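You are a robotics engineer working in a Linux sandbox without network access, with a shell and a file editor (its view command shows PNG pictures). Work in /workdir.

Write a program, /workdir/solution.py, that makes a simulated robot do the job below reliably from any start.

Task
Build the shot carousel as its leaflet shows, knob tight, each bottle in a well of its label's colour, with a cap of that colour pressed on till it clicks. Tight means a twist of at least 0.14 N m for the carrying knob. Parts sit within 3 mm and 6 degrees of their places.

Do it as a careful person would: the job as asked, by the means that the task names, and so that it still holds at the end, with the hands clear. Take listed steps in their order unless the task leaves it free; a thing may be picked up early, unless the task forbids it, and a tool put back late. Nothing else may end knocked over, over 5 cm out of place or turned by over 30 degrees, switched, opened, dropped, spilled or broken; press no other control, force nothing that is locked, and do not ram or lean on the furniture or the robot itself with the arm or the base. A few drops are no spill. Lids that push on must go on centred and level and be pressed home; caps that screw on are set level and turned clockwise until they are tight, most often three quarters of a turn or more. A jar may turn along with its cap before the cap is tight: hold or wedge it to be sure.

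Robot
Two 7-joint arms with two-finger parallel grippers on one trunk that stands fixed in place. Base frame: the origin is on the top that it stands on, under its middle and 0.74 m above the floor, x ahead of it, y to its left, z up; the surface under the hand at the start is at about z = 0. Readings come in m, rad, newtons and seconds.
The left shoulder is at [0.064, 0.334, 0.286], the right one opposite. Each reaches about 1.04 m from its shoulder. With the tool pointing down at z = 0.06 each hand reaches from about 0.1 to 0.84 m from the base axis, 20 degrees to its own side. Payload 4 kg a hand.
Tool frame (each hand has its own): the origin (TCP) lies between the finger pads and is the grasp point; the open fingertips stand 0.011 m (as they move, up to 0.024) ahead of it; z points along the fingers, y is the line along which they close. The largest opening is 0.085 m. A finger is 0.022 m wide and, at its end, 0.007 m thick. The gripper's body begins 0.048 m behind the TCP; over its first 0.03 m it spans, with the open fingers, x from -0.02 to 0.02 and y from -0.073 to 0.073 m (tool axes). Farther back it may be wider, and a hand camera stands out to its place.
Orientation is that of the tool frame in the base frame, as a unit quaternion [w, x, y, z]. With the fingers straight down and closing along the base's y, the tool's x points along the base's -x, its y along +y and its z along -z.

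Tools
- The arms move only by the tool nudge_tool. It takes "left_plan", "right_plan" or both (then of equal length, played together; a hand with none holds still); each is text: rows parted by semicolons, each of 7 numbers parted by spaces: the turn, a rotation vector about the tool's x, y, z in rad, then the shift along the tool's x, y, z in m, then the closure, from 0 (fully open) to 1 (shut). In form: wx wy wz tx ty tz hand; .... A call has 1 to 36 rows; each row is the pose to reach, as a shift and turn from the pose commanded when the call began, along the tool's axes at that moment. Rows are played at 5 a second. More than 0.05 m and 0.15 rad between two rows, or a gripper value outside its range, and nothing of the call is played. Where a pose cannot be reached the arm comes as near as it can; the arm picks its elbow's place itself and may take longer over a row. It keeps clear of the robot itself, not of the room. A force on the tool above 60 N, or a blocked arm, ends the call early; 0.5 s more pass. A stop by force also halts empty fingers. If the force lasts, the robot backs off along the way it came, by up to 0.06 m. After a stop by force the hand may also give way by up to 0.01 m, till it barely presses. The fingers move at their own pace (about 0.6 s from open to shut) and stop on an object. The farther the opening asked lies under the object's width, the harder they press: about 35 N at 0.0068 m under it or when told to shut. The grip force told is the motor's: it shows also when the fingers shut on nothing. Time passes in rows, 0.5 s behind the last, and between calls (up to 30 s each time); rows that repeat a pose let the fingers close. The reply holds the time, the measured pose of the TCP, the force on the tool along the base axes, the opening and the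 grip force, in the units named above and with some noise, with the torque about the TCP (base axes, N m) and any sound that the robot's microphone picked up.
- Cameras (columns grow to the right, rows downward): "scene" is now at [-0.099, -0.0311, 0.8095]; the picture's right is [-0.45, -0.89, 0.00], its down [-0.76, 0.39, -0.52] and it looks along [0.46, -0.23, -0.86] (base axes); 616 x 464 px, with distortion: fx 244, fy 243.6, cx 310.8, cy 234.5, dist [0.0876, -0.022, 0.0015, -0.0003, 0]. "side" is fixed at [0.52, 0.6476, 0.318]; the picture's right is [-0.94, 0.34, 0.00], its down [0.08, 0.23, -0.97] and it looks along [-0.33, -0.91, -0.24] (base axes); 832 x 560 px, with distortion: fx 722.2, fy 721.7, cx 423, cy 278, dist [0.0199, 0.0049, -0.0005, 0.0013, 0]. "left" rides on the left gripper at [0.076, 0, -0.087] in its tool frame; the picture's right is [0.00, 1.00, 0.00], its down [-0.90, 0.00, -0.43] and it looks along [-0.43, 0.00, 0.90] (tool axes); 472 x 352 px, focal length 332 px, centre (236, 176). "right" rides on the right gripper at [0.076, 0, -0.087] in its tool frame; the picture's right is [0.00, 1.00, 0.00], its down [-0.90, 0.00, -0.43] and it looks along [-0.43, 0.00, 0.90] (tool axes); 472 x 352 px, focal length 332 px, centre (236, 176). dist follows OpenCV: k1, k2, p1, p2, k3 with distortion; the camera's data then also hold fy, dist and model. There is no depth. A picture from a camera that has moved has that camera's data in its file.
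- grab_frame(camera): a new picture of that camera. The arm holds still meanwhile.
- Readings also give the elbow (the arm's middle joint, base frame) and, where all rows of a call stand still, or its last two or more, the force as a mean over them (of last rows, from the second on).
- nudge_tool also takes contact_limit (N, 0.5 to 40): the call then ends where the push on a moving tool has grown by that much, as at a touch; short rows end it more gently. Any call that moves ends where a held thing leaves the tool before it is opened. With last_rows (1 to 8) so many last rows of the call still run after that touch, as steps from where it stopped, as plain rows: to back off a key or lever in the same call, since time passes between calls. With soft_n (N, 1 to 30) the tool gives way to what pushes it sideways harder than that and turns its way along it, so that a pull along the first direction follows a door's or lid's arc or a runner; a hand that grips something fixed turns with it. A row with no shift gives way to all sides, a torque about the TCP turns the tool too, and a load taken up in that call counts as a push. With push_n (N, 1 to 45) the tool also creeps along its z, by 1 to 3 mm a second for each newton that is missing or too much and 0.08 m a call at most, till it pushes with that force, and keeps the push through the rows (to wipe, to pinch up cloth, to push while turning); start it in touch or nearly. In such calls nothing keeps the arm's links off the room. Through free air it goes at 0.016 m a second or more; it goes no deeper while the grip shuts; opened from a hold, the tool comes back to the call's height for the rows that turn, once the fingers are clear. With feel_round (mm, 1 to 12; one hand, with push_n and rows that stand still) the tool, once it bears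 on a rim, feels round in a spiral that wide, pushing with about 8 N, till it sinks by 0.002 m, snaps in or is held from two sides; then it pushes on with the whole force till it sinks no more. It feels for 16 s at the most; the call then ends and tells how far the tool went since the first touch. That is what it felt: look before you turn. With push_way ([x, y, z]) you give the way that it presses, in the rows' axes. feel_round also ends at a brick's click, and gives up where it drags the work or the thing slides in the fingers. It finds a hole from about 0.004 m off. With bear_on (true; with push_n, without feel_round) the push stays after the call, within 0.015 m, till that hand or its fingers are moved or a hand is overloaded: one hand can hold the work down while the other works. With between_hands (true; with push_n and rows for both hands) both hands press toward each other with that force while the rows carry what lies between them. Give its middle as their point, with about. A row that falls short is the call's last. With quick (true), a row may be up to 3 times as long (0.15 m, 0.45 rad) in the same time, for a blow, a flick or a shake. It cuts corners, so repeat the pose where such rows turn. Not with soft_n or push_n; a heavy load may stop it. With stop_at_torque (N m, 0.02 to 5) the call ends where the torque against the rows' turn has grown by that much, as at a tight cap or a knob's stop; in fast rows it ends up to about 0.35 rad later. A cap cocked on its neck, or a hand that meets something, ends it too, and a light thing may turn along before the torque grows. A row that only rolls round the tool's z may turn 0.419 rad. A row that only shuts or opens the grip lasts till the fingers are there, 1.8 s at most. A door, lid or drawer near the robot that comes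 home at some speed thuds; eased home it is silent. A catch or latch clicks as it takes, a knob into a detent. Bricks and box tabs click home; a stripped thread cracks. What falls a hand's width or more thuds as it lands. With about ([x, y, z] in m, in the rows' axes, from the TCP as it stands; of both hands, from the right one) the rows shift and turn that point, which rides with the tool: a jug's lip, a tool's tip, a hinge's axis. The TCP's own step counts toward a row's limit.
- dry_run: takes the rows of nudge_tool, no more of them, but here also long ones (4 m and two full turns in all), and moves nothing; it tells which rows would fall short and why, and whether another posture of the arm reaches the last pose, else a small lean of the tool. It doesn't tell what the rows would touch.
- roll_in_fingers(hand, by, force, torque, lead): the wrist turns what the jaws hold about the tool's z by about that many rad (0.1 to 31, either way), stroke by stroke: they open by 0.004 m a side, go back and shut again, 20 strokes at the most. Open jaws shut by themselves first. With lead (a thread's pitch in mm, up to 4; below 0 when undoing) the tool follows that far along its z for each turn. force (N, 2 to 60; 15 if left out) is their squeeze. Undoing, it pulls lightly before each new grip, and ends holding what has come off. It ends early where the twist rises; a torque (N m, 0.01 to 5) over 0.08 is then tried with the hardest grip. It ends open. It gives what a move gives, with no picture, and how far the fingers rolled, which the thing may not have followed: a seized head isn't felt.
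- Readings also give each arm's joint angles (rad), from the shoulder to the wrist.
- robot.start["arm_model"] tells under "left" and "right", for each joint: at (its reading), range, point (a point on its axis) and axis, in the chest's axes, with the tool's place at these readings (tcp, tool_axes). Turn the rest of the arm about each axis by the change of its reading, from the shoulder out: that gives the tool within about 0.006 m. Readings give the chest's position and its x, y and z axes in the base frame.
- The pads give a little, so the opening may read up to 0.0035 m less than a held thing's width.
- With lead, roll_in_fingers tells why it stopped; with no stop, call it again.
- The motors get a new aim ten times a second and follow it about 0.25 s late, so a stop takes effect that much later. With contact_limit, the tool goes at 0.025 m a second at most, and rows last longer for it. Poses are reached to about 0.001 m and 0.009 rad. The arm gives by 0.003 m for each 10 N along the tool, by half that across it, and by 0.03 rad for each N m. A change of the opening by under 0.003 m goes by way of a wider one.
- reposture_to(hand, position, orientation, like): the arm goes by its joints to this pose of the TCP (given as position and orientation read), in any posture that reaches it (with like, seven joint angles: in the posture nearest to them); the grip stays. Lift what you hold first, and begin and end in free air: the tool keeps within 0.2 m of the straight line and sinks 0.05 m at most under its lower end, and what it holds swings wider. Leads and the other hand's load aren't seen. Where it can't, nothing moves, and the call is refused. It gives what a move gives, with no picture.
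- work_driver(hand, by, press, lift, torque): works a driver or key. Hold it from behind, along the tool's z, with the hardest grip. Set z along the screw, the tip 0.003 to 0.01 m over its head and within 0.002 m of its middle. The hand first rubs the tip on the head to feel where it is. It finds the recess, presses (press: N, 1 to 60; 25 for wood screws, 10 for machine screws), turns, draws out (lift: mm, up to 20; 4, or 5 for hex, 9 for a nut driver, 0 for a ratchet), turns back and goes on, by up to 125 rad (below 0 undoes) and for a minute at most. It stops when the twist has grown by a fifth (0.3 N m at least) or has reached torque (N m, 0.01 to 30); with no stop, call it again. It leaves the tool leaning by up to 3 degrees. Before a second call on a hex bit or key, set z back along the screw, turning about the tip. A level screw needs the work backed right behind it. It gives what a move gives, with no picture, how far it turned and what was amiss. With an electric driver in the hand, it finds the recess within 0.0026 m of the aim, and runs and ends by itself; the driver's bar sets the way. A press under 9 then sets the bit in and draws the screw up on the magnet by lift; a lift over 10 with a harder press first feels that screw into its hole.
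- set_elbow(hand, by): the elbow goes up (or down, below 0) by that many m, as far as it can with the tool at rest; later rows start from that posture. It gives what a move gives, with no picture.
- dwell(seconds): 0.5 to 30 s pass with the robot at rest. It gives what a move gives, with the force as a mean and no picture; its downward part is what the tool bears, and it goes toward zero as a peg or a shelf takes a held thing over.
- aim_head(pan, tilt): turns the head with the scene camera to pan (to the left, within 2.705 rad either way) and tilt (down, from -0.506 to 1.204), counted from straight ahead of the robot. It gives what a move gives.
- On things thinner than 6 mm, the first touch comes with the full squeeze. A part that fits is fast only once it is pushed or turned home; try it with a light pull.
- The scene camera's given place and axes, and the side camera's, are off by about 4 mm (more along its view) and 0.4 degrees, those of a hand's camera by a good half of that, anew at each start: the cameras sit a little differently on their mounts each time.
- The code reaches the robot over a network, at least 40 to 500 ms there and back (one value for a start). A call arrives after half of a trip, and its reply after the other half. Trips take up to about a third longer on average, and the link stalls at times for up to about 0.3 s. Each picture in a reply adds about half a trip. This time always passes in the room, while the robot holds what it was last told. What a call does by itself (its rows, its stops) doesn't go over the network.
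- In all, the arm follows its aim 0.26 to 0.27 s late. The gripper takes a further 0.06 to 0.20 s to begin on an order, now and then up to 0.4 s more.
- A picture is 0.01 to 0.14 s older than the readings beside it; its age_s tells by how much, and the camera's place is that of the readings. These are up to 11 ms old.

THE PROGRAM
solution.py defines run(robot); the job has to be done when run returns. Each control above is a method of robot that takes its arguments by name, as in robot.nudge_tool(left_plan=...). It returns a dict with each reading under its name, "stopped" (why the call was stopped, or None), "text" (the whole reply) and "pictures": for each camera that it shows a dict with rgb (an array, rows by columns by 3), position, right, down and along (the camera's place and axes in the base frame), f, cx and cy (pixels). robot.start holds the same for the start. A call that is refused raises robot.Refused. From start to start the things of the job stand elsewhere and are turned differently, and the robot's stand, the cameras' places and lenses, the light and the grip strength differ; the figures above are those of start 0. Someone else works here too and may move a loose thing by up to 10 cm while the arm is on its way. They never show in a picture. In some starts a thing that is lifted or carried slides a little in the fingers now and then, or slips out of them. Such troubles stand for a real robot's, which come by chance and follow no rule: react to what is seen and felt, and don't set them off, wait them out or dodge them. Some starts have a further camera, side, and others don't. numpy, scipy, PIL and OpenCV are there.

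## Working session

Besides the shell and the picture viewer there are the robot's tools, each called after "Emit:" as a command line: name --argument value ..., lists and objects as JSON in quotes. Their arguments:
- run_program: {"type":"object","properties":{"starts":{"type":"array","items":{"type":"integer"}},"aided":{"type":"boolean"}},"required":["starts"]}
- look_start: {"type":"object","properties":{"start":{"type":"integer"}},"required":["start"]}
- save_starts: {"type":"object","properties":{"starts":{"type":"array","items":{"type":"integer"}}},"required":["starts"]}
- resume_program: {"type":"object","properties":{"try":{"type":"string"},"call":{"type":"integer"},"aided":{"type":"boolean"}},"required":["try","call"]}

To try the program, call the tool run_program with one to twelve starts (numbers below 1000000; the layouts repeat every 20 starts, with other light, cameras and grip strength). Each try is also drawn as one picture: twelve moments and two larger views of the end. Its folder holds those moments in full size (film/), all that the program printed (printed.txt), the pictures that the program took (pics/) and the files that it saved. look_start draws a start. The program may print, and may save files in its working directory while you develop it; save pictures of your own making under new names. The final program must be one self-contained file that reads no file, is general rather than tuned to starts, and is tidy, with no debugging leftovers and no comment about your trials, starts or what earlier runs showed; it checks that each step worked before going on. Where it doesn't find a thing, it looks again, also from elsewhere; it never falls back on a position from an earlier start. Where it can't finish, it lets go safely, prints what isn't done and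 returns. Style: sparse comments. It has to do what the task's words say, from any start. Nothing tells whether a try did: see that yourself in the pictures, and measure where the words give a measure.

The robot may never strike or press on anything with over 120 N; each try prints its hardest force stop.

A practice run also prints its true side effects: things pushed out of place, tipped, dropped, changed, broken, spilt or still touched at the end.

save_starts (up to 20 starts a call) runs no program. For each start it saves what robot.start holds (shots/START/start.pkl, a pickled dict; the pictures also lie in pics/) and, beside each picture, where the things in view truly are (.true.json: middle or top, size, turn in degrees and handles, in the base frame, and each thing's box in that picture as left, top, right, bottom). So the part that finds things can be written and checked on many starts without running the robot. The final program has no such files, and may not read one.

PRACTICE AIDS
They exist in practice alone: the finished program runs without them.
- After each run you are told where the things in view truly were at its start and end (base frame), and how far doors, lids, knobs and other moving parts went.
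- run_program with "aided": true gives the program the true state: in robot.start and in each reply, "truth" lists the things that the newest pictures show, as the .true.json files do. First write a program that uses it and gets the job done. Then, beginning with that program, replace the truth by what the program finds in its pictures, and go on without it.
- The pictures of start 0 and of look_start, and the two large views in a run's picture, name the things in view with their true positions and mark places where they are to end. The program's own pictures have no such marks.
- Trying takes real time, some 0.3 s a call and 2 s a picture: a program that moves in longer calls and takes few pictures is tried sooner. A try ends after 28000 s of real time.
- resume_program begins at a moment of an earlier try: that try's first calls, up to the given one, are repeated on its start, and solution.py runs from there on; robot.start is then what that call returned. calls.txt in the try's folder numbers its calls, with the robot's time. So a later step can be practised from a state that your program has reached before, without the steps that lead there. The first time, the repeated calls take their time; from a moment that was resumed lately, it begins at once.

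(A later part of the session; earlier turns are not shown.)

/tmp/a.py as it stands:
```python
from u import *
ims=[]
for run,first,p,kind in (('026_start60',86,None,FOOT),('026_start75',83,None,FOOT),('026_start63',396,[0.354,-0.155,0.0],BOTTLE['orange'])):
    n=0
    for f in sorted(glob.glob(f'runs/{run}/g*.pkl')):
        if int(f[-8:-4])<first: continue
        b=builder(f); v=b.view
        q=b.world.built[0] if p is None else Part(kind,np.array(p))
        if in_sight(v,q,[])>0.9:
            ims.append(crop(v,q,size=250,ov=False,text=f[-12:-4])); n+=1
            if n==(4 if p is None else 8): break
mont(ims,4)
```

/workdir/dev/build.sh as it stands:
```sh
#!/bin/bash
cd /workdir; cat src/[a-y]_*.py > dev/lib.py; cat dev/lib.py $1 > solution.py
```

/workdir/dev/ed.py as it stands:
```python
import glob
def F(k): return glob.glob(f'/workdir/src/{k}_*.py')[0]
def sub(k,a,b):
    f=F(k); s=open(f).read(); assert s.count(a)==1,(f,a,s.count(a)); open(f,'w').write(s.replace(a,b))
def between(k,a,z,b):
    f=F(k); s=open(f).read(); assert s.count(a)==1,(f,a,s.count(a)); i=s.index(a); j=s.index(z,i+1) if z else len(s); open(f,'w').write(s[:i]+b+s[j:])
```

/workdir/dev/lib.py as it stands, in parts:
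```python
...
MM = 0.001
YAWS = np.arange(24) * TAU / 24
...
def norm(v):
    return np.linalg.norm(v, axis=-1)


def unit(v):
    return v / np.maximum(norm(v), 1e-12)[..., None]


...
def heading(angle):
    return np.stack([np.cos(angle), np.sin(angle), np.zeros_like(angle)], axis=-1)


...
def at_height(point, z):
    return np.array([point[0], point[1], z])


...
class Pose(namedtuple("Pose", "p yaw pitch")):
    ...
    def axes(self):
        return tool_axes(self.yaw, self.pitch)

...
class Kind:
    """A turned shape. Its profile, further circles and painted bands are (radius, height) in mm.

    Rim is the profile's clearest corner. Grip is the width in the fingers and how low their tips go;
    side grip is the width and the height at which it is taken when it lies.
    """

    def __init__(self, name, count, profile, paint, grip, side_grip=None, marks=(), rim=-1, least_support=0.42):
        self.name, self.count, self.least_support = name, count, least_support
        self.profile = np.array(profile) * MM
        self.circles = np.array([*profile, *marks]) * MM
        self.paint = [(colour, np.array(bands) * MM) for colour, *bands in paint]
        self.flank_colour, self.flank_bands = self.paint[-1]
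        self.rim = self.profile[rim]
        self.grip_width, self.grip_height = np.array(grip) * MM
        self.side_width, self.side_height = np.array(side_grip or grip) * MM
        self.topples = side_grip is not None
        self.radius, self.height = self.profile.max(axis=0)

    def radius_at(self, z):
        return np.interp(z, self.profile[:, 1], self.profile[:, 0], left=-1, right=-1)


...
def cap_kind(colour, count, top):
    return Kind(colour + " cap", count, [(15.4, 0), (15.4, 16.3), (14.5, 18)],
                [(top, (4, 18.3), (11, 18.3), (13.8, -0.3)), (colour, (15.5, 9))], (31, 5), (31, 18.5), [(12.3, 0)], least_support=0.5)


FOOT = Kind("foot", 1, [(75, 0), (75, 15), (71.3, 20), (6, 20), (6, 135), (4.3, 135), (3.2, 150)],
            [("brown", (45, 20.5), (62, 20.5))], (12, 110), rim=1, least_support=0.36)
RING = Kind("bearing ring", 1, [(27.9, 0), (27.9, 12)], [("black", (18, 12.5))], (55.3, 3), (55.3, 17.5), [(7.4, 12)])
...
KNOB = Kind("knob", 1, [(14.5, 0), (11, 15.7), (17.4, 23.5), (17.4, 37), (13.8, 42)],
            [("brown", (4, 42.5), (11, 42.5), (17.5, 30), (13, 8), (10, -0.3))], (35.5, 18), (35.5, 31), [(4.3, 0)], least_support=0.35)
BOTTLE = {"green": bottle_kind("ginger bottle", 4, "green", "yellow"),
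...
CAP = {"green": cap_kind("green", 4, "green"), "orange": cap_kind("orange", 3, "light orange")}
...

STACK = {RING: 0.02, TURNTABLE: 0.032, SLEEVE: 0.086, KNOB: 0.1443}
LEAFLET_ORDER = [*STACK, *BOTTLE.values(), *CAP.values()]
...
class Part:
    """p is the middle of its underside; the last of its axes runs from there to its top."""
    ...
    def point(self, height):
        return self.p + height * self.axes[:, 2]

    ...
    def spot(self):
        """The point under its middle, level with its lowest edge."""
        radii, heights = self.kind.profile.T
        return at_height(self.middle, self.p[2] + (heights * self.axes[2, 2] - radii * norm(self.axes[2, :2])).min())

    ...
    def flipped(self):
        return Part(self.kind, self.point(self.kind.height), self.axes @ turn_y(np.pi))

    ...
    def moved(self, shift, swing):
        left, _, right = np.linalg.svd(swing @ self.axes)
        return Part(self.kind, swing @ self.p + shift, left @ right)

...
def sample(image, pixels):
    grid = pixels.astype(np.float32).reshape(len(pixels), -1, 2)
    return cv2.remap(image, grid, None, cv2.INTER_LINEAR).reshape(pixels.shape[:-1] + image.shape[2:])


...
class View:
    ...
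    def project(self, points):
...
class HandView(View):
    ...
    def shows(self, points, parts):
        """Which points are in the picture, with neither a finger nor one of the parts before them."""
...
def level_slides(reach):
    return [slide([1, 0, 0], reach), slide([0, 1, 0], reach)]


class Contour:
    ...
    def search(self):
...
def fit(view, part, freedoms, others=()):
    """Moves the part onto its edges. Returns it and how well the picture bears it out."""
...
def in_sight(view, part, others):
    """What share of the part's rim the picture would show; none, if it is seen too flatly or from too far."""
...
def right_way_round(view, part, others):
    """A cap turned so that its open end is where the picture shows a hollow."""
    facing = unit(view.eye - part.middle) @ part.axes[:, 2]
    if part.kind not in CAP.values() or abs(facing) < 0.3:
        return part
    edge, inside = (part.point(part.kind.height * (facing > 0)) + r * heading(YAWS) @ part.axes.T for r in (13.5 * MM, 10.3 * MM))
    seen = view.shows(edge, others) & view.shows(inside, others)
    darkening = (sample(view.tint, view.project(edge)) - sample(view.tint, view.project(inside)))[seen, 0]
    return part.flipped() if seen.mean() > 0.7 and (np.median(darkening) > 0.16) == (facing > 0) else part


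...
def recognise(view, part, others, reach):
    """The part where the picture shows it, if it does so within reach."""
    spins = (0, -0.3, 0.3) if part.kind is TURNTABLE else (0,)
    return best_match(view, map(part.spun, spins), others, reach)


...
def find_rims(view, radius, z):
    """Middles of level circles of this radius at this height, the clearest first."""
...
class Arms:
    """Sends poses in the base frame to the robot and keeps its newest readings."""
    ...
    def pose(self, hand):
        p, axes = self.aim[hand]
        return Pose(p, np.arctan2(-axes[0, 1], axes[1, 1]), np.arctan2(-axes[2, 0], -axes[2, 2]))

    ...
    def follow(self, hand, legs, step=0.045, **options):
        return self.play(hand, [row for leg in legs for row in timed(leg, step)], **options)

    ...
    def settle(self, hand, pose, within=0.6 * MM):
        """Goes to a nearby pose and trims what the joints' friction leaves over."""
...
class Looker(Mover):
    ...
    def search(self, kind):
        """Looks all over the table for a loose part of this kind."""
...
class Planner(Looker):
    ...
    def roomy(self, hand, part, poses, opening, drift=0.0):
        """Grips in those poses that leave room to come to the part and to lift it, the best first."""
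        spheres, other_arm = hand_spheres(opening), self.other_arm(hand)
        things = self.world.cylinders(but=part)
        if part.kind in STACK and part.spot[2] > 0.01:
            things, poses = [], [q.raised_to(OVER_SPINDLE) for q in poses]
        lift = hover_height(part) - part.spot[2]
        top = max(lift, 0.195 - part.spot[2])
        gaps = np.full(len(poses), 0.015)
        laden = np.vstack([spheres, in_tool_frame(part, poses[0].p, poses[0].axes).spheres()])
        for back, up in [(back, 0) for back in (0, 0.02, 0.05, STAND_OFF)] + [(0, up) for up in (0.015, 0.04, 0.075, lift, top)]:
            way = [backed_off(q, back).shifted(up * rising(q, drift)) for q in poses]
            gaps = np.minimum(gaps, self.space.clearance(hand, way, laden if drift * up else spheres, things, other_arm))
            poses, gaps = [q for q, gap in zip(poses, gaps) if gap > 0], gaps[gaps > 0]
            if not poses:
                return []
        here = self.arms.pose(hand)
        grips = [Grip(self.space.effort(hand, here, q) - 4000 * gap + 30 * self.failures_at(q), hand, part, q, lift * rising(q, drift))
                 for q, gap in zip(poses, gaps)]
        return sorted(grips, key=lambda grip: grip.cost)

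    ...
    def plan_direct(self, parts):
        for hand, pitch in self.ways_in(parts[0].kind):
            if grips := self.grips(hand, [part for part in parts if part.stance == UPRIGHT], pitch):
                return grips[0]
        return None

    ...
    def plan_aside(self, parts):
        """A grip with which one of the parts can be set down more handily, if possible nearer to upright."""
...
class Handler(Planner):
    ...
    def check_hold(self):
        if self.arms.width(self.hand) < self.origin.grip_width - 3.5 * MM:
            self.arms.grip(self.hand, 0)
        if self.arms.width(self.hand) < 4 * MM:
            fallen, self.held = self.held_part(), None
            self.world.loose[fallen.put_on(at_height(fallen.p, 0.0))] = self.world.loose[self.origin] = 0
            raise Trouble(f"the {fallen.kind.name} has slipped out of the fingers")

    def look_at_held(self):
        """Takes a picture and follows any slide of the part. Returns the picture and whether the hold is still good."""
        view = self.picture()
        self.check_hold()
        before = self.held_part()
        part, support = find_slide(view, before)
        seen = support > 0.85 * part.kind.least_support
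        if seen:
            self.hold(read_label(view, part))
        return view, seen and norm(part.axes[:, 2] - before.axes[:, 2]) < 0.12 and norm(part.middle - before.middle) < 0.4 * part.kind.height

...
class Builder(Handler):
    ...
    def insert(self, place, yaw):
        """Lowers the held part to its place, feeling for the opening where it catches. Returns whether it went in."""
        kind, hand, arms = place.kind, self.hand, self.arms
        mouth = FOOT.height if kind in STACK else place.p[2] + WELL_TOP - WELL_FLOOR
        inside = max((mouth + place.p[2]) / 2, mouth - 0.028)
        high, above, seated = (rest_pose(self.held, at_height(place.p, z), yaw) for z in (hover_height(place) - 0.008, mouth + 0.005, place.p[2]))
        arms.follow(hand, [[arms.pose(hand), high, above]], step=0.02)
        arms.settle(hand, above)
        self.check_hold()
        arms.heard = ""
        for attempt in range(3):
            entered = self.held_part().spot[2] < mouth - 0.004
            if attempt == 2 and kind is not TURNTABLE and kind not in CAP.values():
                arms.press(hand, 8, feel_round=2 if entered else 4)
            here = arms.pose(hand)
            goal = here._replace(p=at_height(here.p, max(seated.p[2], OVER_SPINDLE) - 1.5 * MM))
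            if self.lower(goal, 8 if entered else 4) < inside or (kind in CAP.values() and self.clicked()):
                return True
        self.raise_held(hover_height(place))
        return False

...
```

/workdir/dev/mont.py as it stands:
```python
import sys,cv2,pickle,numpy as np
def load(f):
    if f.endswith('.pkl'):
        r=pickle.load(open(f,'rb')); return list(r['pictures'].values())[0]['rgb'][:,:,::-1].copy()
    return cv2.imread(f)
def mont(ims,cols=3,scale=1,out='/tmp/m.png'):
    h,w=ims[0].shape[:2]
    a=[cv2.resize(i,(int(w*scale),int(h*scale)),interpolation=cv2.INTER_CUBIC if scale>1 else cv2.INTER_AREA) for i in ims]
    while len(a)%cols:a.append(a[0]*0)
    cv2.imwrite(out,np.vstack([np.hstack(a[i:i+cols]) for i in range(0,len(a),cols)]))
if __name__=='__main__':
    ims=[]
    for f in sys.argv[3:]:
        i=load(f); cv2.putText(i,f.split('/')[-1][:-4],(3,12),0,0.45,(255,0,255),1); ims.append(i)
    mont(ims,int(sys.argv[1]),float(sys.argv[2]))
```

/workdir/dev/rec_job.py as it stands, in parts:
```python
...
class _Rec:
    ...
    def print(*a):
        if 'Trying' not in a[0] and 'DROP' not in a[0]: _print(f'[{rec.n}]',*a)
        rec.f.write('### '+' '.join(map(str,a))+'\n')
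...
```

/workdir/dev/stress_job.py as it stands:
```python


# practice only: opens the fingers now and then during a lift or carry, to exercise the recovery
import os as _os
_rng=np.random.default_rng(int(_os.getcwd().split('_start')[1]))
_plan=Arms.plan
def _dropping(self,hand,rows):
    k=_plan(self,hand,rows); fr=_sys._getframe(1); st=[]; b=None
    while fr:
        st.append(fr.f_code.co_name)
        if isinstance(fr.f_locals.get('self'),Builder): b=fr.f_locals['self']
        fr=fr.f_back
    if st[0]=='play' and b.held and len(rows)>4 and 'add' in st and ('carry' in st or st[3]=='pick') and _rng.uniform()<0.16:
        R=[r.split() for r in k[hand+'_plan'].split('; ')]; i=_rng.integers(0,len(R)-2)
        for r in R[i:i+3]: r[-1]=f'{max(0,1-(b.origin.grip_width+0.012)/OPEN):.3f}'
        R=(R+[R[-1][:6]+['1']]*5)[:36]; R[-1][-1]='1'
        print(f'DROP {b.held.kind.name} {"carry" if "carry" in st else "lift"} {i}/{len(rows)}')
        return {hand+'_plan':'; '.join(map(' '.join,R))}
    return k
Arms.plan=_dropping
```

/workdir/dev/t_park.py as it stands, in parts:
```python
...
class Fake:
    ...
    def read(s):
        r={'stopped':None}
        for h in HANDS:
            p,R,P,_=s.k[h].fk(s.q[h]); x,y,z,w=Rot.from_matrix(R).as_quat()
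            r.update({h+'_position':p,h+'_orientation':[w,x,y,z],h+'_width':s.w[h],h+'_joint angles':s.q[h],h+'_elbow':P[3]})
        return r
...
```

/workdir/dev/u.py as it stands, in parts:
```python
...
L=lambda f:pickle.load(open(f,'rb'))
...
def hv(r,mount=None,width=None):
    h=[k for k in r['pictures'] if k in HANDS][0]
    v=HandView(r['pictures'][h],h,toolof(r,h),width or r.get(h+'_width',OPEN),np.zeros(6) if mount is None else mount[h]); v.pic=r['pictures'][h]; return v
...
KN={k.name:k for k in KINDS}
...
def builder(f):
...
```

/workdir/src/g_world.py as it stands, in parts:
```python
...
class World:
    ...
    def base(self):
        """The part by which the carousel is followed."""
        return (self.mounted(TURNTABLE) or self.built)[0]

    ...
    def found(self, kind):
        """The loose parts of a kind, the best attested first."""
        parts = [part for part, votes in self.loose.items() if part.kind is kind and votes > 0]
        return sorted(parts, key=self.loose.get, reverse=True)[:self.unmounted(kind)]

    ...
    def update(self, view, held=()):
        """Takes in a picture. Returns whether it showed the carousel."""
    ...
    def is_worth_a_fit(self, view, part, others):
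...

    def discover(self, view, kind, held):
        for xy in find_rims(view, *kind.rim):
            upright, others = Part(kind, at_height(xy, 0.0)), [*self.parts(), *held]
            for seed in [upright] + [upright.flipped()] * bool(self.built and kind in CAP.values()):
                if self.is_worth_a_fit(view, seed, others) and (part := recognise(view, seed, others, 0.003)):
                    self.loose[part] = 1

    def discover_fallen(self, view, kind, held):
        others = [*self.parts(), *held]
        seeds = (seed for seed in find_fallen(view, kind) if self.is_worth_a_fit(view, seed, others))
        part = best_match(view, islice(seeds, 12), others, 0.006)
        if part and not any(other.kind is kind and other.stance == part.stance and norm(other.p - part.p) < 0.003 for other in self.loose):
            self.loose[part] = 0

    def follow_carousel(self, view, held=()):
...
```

View /tmp/m.png

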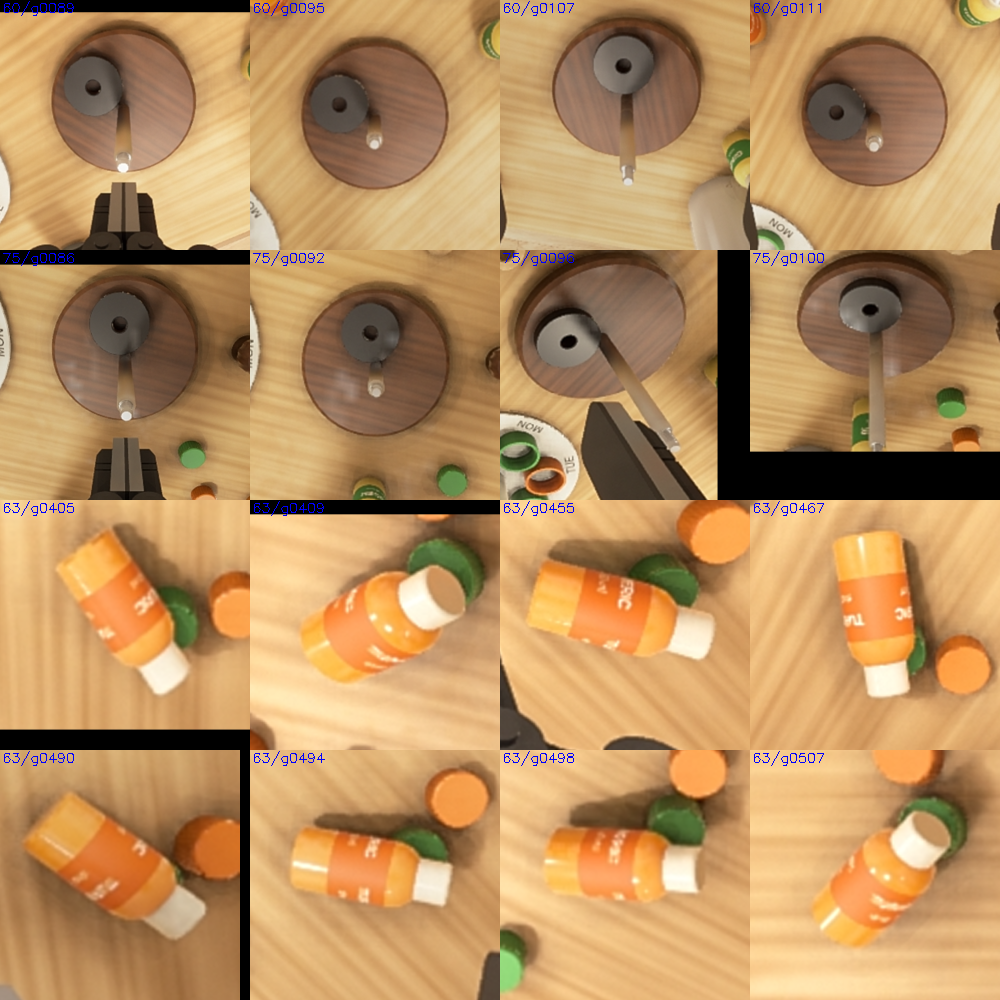

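```bash
cd /workdir && python3 - <<'E'
import glob,re
for d in sorted(glob.glob('runs/01[58]_*')+glob.glob('runs/02[45]_*')):
    try: ls=open(d+'/log.txt').read().splitlines()
    except: continue
    for i,l in enumerate(ls):
        if 'left the tool' in l:
            nxt=next((x for x in ls[i:] if x.startswith('###')),'')
            prev=[x for x in ls[:i] if '[' in x and ' t' in x and 'PIC' not in x][-1]
            g=lambda s:re.search(r'\[[^\]]*\]',s).group(0)
            print(d[5:],l.split()[1][-22:],g(prev),g(l),re.search(r'row \d+',l).group(0),nxt[22:40])
E
```

```text
015_start20 fetch/pick/move [478.8, -55.1, 22.6] [478.2, -55.7, 121.9] row 7 bearing ring is no
015_start20 fetch/pick/move [427.7, -179.1, 90.5] [427.4, -178.2, 201.4] row 7 ginger bottle is n
015_start20 hover/carry/travel [251.5, -455.0, 202.0] [256.7, -356.9, 282.3] row 10 right hand was stoTraceback (most recent call last):
  File "<stdin>", line 10, in <module>
  File "<stdin>", line 9, in <lambda>
AttributeError: 'NoneType' object has no attribute 'group'
```

```bash
cd /workdir && cat > dev/slips.py <<'E'
import glob,re,sys
for d in sorted(sum((glob.glob(f'runs/{p}_*') for p in sys.argv[1:]),[])):
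    try: ls=open(d+'/log.txt').read().splitlines()
    except: continue
    for i,l in enumerate(ls):
        if 'left the tool' in l:
            nxt=next((x for x in ls[i:] if x.startswith('###') and 'slip' in x),'')
            prev=[x for x in ls[:i] if ' F[' in x][-1]
            g=lambda s:[round(float(v)) for v in re.search(r'\[([^\]]*)\]',s).group(1).split(',')]
            print(d[5:],l.split()[1].split('/')[-2],g(prev),g(l),re.search(r'row \d+',l).group(0),nxt[22:32])
E
python3 dev/slips.py 015 018 024 025 026
```

```text
015_start20 pick [479, -55, 23] [478, -56, 122] row 7 
015_start20 pick [428, -179, 90] [427, -178, 201] row 7 
015_start20 carry [252, -455, 202] [257, -357, 282] row 10 Traceback (most recent call last):
  File "/workdir/dev/slips.py", line 10, in <module>
    print(d[5:],l.split()[1].split('/')[-2],g(prev),g(l),re.search(r'row \d+',l).group(0),nxt[22:32])
                ~~~~~~~~~~~~~~~~~~~~~~~^^^^
IndexError: list index out of range
```

```bash
cd /workdir && sed -i "s/if 'left the tool' in l:/if 'left the tool' in l and l[0]!='#':/" dev/slips.py && python3 dev/slips.py 015 018 024 025 026
```

```text
015_start20 pick [479, -55, 23] [478, -56, 122] row 7 
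015_start20 pick [428, -179, 90] [427, -178, 201] row 7 
015_start20 carry [252, -455, 202] [257, -357, 282] row 10 
015_start23 pick [476, 186, 23] [476, 185, 135] row 7 
015_start23 pick [470, 191, 23] [469, 192, 134] row 7 
015_start28 carry [418, -305, 200] [423, -246, 280] row 8 
018_start31 pick [343, -176, 91] [344, -175, 197] row 7 ginger bot
018_start31 pick [141, -56, 92] [141, -57, 193] row 7 turmeric b
018_start34 carry [156, -308, 203] [439, -214, 202] row 10 ginger bot
018_start34 pick [100, 183, 29] [99, 183, 138] row 7 green cap 
018_start35 pick [306, -116, 55] [308, -117, 167] row 7 turntable 
018_start35 pick [474, -369, 47] [475, -368, 158] row 7 sleeve has
018_start35 pick [200, -374, 94] [201, -374, 204] row 7 ginger bot
024_start40 carry [398, -433, 201] [287, -200, 221] row 9 ginger bot
024_start40 check_hold [429, -180, 201] [429, -180, 201] row 1 ginger bot
024_start42 check_hold [571, -312, 204] [571, -312, 203] row 1 turmeric b
024_start42 pick [78, -206, 92] [79, -206, 202] row 7 turmeric b
024_start42 carry [256, 144, 203] [201, -258, 137] row 18 orange cap
024_start42 carry [257, 145, 197] [399, -216, 138] row 17 r: the ora
025_start50 carry [331, -382, 202] [267, -8, 226] row 15 ginger bot
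025_start55 pick [200, -373, 94] [202, -373, 200] row 7 ginger bot
025_start55 carry [434, -642, 137] [294, -372, 204] row 10 orange cap
025_start55 carry [91, -737, 134] [304, -486, 183] row 12 orange capTraceback (most recent call last):
  File "/workdir/dev/slips.py", line 10, in <module>
    print(d[5:],l.split()[1].split('/')[-2],g(prev),g(l),re.search(r'row \d+',l).group(0),nxt[22:32])
                                                         ^^^^^^^^^^^^^^^^^^^^^^^^^^^^^
AttributeError: 'NoneType' object has no attribute 'group'
```

```bash
cd /workdir && PYTHONPATH=dev python3 - <<'E'
from ed import *
sub('b','''    side grip is the width and the height at which it is taken when it lies.
    """

    def __init__(self, name, count, profile, paint, grip, side_grip=None, marks=(), rim=-1, least_support=0.42):
        self.name, self.count, self.least_support = name, count, least_support
''','''    side grip is the width and the height at which it is taken when it lies. Hollow is two radii
    on an open underside, one outside its hole and one inside.
    """

    def __init__(self, name, count, profile, paint, grip, side_grip=None, marks=(), hollow=(), rim=-1, least_support=0.42):
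        self.name, self.count, self.least_support = name, count, least_support
        self.hollow = [radius * MM for radius in hollow]
''')
sub('b','''(31, 5), (31, 18.5), [(12.3, 0)], least_support=0.5)''','''(31, 5), (31, 18.5), [(12.3, 0)],
                hollow=(13.5, 10.3), least_support=0.5)''')
sub('b','''(35.5, 18), (35.5, 31), [(4.3, 0)], least_support=0.35)''','''(35.5, 18), (35.5, 31), [(5.2, 0)],
            hollow=(9, 2.5), least_support=0.35)''')
sub('c','''"""A cap turned so that''','''"""The part turned so that''')
sub('c','''if part.kind not in CAP.values() or abs(facing) < 0.3:''','''if not part.kind.hollow or abs(facing) < 0.3:''')
sub('c','''for r in (13.5 * MM, 10.3 * MM))''','''for r in part.kind.hollow)''')
E
cat > dev/t_hollow.py <<'E'
from u import *
def dark(view,part,others):
    facing = unit(view.eye - part.middle) @ part.axes[:, 2]
    edge, inside = (part.point(part.kind.height * (facing > 0)) + r * heading(YAWS) @ part.axes.T for r in part.kind.hollow)
    seen = view.shows(edge, others) & view.shows(inside, others)
    d=(sample(view.tint, view.project(edge)) - sample(view.tint, view.project(inside)))[seen, 0]
    return np.median(d) if seen.mean()>0.7 else None
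for run in sorted(glob.glob('runs/02[456]_*')):
    out=[]
    for f in sorted(glob.glob(run+'/g*.pkl'))[2::2]:
        r=L(f)
        if 'scene' in r['pictures']: continue
        s=r['state']; P=lambda t:Part(KN[t[0]],t[1],t[2])
        parts=[P(t) for t,n in s['loose'] if n>0]+[P(t) for t in s['built']]
        ks=[p for p in parts if p.kind is KNOB]
        if not ks: continue
        v=hv(r,s['mounts']); k=ks[0]; O=[p for p in parts if p is not k]+([P(s['held']).moved(*v.tool)] if s['held'] else [])
        if in_sight(v,k,O)<0.6: continue
        q,sup=fit(v,k,level_slides(0.005),O)
        if sup<0.25: continue
        d=dark(v,q,O)
        if d is not None: out.append(d)
    out=np.array(out); lo=out[out<0.16]; hi=out[out>=0.16]
    print(run[5:],len(lo),lo.max().round(2),len(hi),hi.min().round(2) if len(hi) else '')
E
time dev/py dev/t_hollow.py
```

```text
024_start40 11 0.02 0 
024_start41 11 0.04 0 
024_start42 26 0.0 0 
024_start43 17 0.01 0 
024_start44 12 -0.01 0 
024_start45 9 -0.0 0 
024_start46 13 -0.01 0 
024_start47 15 0.0 0 
024_start48 9 -0.01 0 
024_start49 13 0.03 0 
025_start50 18 0.0 0 
025_start51 10 0.02 0 
025_start52 18 0.01 0 
025_start53 17 0.01 0 
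025_start54 9 0.02 0 
025_start55 23 0.0 0 
025_start56 13 0.01 0 
025_start57 14 -0.01 0 
025_start58 14 0.02 0 
025_start59 17 -0.0 0 
026_start60 4 -0.01 0 
026_start61 21 -0.0 1 0.31
026_start62 16 -0.0 0 
026_start63 15 0.03 0 
026_start64 2 -0.03 8 0.84
026_start65 14 0.01 0 
026_start66 22 0.02 0 
026_start67 2 -0.03 12 0.81
026_start68 24 0.0 0 
026_start75 14 0.0 0 
real	0m26.174s
user	0m23.614s
sys	0m0.689s
```

```bash
cd /workdir && sed "s#runs/02\[456\]_\*#runs/026_start61#; s#if d is not None: out.append(d)#if d is not None:\n            out.append(d)\n            if d>0.16: print(f,k.p,sup); mont([overlay(v,[q],2)],1)#" dev/t_hollow.py > /tmp/a.py && dev/py /tmp/a.py; dev/lg 026_start61 840 890 170 | grep -v "settle"
```

```text
runs/026_start61/g0998.pkl [0.2192 0.1387 0.1368] 0.48636141192165494
026_start61 21 -0.0 1 0.31
840 step/insert/lower/move t1581 l [281.4, 126.4, 135.3] E[148, 269] F[0.1, 0.3, 0.9] Tz0.0 w30.3 snap STOP9: touch
841 advance/step/press_cap/press t1583 l [282.7, 125.2, 134.3] E[149, 267] F[-1.0, 1.3, 13.8] Tz-0.02 w30.3  
842 advance/step/let_go/grip t1585 l [282.6, 125.4, 135.3] E[147, 270] F[-0.3, -0.1, -0.1] Tz-0.03 w41.1  
843 step/let_go/withdraw/move t1587 l [280.9, 126.1, 217.6] E[96, 310] F[-0.2, -0.8, -0.7] Tz-0.03 w41.1  
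845 run/advance/step/picture PIC held=None
847 pick/make_sure/approach/travel t1592 l [210.6, -141.9, 117.8] E[163, 98] F[-0.4, -0.1, 0.0] Tz-0.04 w46.6  
849 pick/make_sure/approach/picture PIC held=None
850 step/pick/reach_round/move t1599 l [211.5, -141.9, 28.5] E[176, 57] F[-0.4, -0.2, -0.5] Tz-0.03 w46.6  
852 step/pick/close_on/grip t1601 l [210.5, -142.0, 28.5] E[176, 54] F[0.1, 0.2, 0.0] Tz0.0 w30.7  
853 advance/step/pick/move t1603 l [211.0, -142.1, 138.1] E[159, 110] F[-0.3, 0.4, -0.6] Tz0.04 w30.7  
855 hover/<genexpr>/carry/travel t1606 l [158.4, 123.2, 214.1] E[51, 352] F[0.3, 0.3, -0.3] Tz-0.01 w30.7  
857 step/hover/look_at_held/picture PIC held=('green cap', [0.1, 0.0, 28.5], -0.004)
858 run/advance/step/insert t1610 l [158.3, 124.0, 156.9] E[82, 307] F[0.3, 1.0, 0.1] Tz0.02 w30.7  
860 step/insert/lower/move t1613 l [157.7, 123.9, 135.4] E[96, 289] F[0.3, 0.2, 0.1] Tz-0.02 w30.7 snap STOP9: touch
861 advance/step/press_cap/press t1615 l [157.1, 123.1, 134.3] E[95, 284] F[-1.5, 0.4, 14.3] Tz-0.05 w30.7  
862 advance/step/let_go/grip t1617 l [157.4, 123.1, 135.2] E[94, 289] F[0.1, 0.0, -0.3] Tz0.03 w40.6  
863 step/let_go/withdraw/move t1619 l [159.6, 124.2, 220.9] E[47, 360] F[-0.2, 0.5, -0.4] Tz0.01 w40.6  
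865 run/advance/step/picture PIC held=None
866 approach/travel/straighten/reposture t1631 l [318.8, -62.9, 259.6] E[256, 239] F[0.8, 0.8, 0.7] Tz-0.02 w40.6  
868 pick/make_sure/approach/travel t1634 l [319.5, -64.1, 90.0] E[342, 200] F[0.1, 0.5, -0.8] Tz0.0 w46.4  
870 pick/make_sure/approach/picture PIC held=None
871 move_aside/pick/reach_round/move t1640 l [274.9, -108.3, 28.2] E[357, 158] F[-0.2, -0.1, 1.1] Tz0.03 w46.4  
873 move_aside/pick/close_on/grip t1642 l [274.9, -107.1, 27.1] E[358, 158] F[-0.2, -0.3, 0.1] Tz0.01 w31.4  
874 step/move_aside/pick/move t1645 l [273.8, -107.5, 138.4] E[296, 188] F[-0.2, 1.1, -0.2] Tz0.01 w31.4  
876 <genexpr>/try_spot/carry/travel t1650 l [242.9, -130.4, 140.8] E[-24, 39] F[0.4, -0.9, -0.5] Tz0.0 w31.4  
878 <genexpr>/try_spot/look_at_held/picture PIC held=('green cap', [3.4, 0.0, 16.6], -0.72)
880 <genexpr>/try_spot/carry/travel t1660 l [230.9, -43.4, 253.4] E[-1, 127] F[-1.6, 0.1, 0.4] Tz0.02 w31.4  
881 <genexpr>/try_spot/carry/travel t1662 l [243.4, -88.7, 142.5] E[-24, 48] F[0.3, 0.7, 0.6] Tz-0.01 w31.4  
883 <genexpr>/try_spot/look_at_held/picture PIC held=('green cap', [5.9, 0.0, 17.6], -0.666)
885 <genexpr>/try_spot/carry/travel t1666 l [282.2, -181.2, 142.2] E[-6, 55] F[-1.2, 0.2, 0.2] Tz0.01 w31.4  
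887 <genexpr>/try_spot/look_at_held/picture PIC held=('green cap', [6.2, 0.0, 17.3], -0.666)
### Trying again: there is no room to set the green cap down.
889 <genexpr>/try_spot/carry/travel t1671 l [282.3, -185.2, 142.2] E[-1, 25] F[0.5, -0.2, 0.1] Tz-0.02 w31.4  
```

View /tmp/m.png

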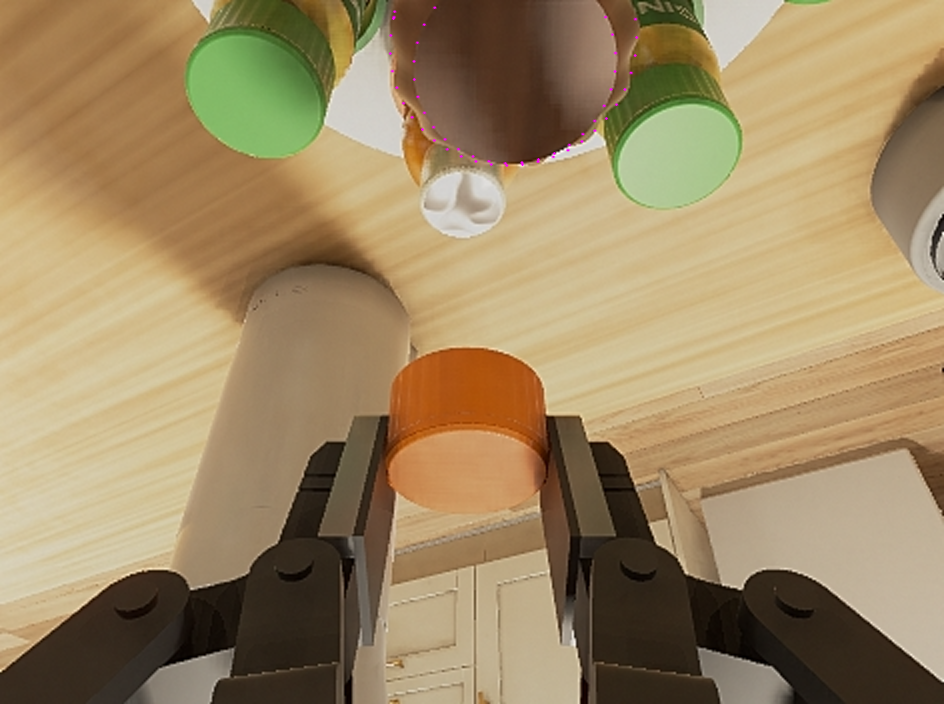

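```bash
cd /workdir && PYTHONPATH=dev python3 - <<'E'
from ed import *
sub('b','''Hollow is two radii
    on an open underside, one outside its hole and one inside.
''','''Hollow is two radii
    on an open underside, one outside its hole and one inside, and how much darker it is there.
''')
sub('b','''        self.name, self.count, self.least_support = name, count, least_support
        self.hollow = [radius * MM for radius in hollow]
''','''        self.name, self.count, self.hollow, self.least_support = name, count, hollow, least_support
''')
sub('b','hollow=(), rim','hollow=None, rim')
sub('b','hollow=(13.5, 10.3)','hollow=(13.5, 10.3, 0.16)')
sub('b','hollow=(9, 2.5)','hollow=(9, 2.5, 0.5)')
sub('c','''    edge, inside = (part.point(part.kind.height * (facing > 0)) + r * heading(YAWS) @ part.axes.T for r in part.kind.hollow)
''','''    *radii, darker = part.kind.hollow
    edge, inside = (part.point(part.kind.height * (facing > 0)) + r * MM * heading(YAWS) @ part.axes.T for r in radii)
''')
sub('c','(np.median(darkening) > 0.16)','(np.median(darkening) > darker)')
between('g','    def discover(self, view','    def discover_fallen','''    def discover(self, view, kind, held):
        radius, height = kind.rim
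        seeds = [Part(kind, at_height(xy, 0.0)) for xy in find_rims(view, radius, height)]
        if self.built and kind.hollow:
            seeds = [either for seed in seeds for either in (seed, seed.flipped())]
        if self.built and kind is RING:
            seeds += [Part(kind, at_height(xy, FOOT_TOP)) for xy in find_rims(view, radius, FOOT_TOP + height)
                      if norm(xy - self.base().p[:2]) < FOOT.radius]
        for seed in seeds:
            others = [*self.parts(), *held]
            if self.is_worth_a_fit(view, seed, others) and (part := recognise(view, seed, others, 0.003)):
                self.loose[part] = 1

''')
sub('b','STACK = {RING: 0.02,','FOOT_TOP = 0.0201\nSTACK = {RING: FOOT_TOP,')
sub('i','if part.kind in STACK and part.spot[2] > 0.01:','if part.kind in STACK and part.spot[2] > 0.01 and part not in self.world.loose:')
sub('j','''        arms.follow(hand, [[arms.pose(hand), high, above]], step=0.02)
        arms.settle(hand, above)
''','''        if not arms.follow(hand, [[arms.pose(hand), high, above]], step=0.005, contact_limit=8):
            arms.settle(hand, above)
''')
E
cat dev/ed.py; grep -n "def discover" -A16 src/g_world.py | head -30
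cat > /tmp/a.py <<'E'
from u import *
for f in ['026_start64/g0199','026_start64/g0203','026_start67/g0278','026_start67/g0282','026_start60/g0089','026_start60/g0095','026_start75/g0086','026_start75/g0092']:
    b=builder(f'runs/{f}.pkl'); b.held=None
    v=b.view; b.world.update(v)
    kind=next(filter(b.world.unmounted,LEAFLET_ORDER))
    ks=b.world.found(kind)
    print(f,[(k.kind.name,k.spot,k.stance) for k in ks])
    if ks:
        t=time.time(); g=b.plan_direct(ks) or b.plan_aside(ks); print('   ',g and (g.hand,g.pose,g.lift),time.time()-t)
E
dev/py /tmp/a.py
```

```text
import glob
def F(k): return glob.glob(f'/workdir/src/{k}_*.py')[0]
def sub(k,a,b):
    f=F(k); s=open(f).read(); assert s.count(a)==1,(f,a,s.count(a)); open(f,'w').write(s.replace(a,b))
def between(k,a,z,b):
    f=F(k); s=open(f).read(); assert s.count(a)==1,(f,a,s.count(a)); i=s.index(a); j=s.index(z,i+1) if z else len(s); open(f,'w').write(s[:i]+b+s[j:])
98:    def discover(self, view, kind, held):
99-        radius, height = kind.rim
100-        seeds = [Part(kind, at_height(xy, 0.0)) for xy in find_rims(view, radius, height)]
101-        if self.built and kind.hollow:
102-            seeds = [either for seed in seeds for either in (seed, seed.flipped())]
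103-        if self.built and kind is RING:
104-            seeds += [Part(kind, at_height(xy, FOOT_TOP)) for xy in find_rims(view, radius, FOOT_TOP + height)
105-                      if norm(xy - self.base().p[:2]) < FOOT.radius]
106-        for seed in seeds:
107-            others = [*self.parts(), *held]
108-            if self.is_worth_a_fit(view, seed, others) and (part := recognise(view, seed, others, 0.003)):
109-                self.loose[part] = 1
110-
111:    def discover_fallen(self, view, kind, held):
112-        others = [*self.parts(), *held]
113-        seeds = (seed for seed in find_fallen(view, kind) if self.is_worth_a_fit(view, seed, others))
114-        part = best_match(view, islice(seeds, 12), others, 0.006)
115-        if part and not any(other.kind is kind and other.stance == part.stance and norm(other.p - part.p) < 0.003 for other in self.loose):
116-            self.loose[part] = 0
117-
118-    def follow_carousel(self, view, held=()):
119-        base = self.base()
120-        radius, height = base.kind.rim
121-        others = [*self.parts(but=base), *held]
122-        match = in_sight(view, base, held) > 0.3 and recognise(view, base, others, 0.006)
123-        if not match:
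124-            for xy in find_rims(view, radius, base.p[2] + height)[:2]:
125-                seed = Part(base.kind, at_height(xy, base.p[2]), base.axes)
126-                match = match or (in_sight(view, seed, held) > 0.6 and recognise(view, seed, held, 0.004))
127-        if match:
026_start64/g0199 [('knob', array([0.5119, 0.063 , 0.    ]), -1)]
    ('left', Pose(p=array([0.5022, 0.0534, 0.0269]), yaw=np.float64(3.926990816987241), pitch=-0.8), array([-0.  , -0.  ,  0.11])) 0.32675957679748535
026_start64/g0203 [('knob', array([0.5115, 0.0606, 0.    ]), -1)]
    ('left', Pose(p=array([0.5018, 0.0509, 0.0269]), yaw=np.float64(3.926990816987241), pitch=-0.8), array([-0.  , -0.  ,  0.11])) 0.3393077850341797
026_start67/g0278 [('knob', array([ 0.4963, -0.3305,  0.    ]), -1)]
    ('right', Pose(p=array([ 0.4963, -0.3169,  0.0269]), yaw=np.float64(1.5707963267948966), pitch=-0.8), array([0.  , 0.  , 0.11])) 1.1702086925506592
026_start67/g0282 [('knob', array([ 0.4953, -0.3307,  0.    ]), -1)]
    ('right', Pose(p=array([ 0.4953, -0.317 ,  0.0269]), yaw=np.float64(1.5707963267948966), pitch=-0.8), array([0.  , 0.  , 0.11])) 1.1626832485198975
026_start60/g0089 [('bearing ring', array([ 0.2174, -0.1555,  0.0201]), 1)]
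    ('left', Pose(p=array([ 0.2176, -0.1551,  0.0448]), yaw=np.float64(1.0471975511965976), pitch=-0.2), array([0.    , 0.    , 0.1649])) 0.12021040916442871
026_start60/g0095 [('bearing ring', array([ 0.2171, -0.1551,  0.0201]), 1)]
    ('left', Pose(p=array([ 0.2173, -0.1548,  0.0448]), yaw=np.float64(1.0471975511965976), pitch=-0.2), array([0.    , 0.    , 0.1649])) 0.1253654956817627
026_start75/g0086 [('bearing ring', array([ 0.3705, -0.3263,  0.0201]), 1)]
    ('right', Pose(p=array([ 0.3707, -0.326 ,  0.0448]), yaw=np.float64(1.0471975511965976), pitch=-0.2), array([0.    , 0.    , 0.1649])) 0.10345745086669922
026_start75/g0092 [('bearing ring', array([ 0.3704, -0.3263,  0.0201]), 1)]
    ('right', Pose(p=array([ 0.3706, -0.3259,  0.0448]), yaw=np.float64(1.0471975511965976), pitch=-0.2), array([0.    , 0.    , 0.1649])) 0.10109186172485352
```

```bash
cd /workdir && PYTHONPATH=dev python3 - <<'E'
from ed import *
sub('j','''        self.check_hold()
        arms.heard = ""
''','''        self.check_hold()
''')
sub('j','''        if not arms.follow(hand, [[arms.pose(hand), high, above]]''','''        arms.heard = ""
        if not arms.follow(hand, [[arms.pose(hand), high, above]]''')
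s=open('dev/stress_job.py').read()
s=s.replace("_rng.uniform()<0.16:","_rng.uniform()<_chance(b,'carry' in st):").replace("i=_rng.integers(0,len(R)-2)","i=_rng.integers(2,min(len(R)-2,9)); _count[b.held.kind]=_count.get(b.held.kind,0)+1\n        if b.held.kind is RING and 'carry' in st: i=max(len(R)-4,1)")
s=s.replace("_plan=Arms.plan","""_plan=Arms.plan
_count={}
def _chance(b,carry):
    k=b.held.kind
    if k is KNOB and not carry: return 1.0*(_count.get(k,0)<2)
    if k is RING and carry: return 0.6*(_count.get(k,0)<1)
    return 0.05 if carry else 0.15""")
open('dev/stress_job.py','w').write(s)
E
dev/build.sh "dev/rec_job.py dev/stress_job.py"
```

```text
(no output)
```

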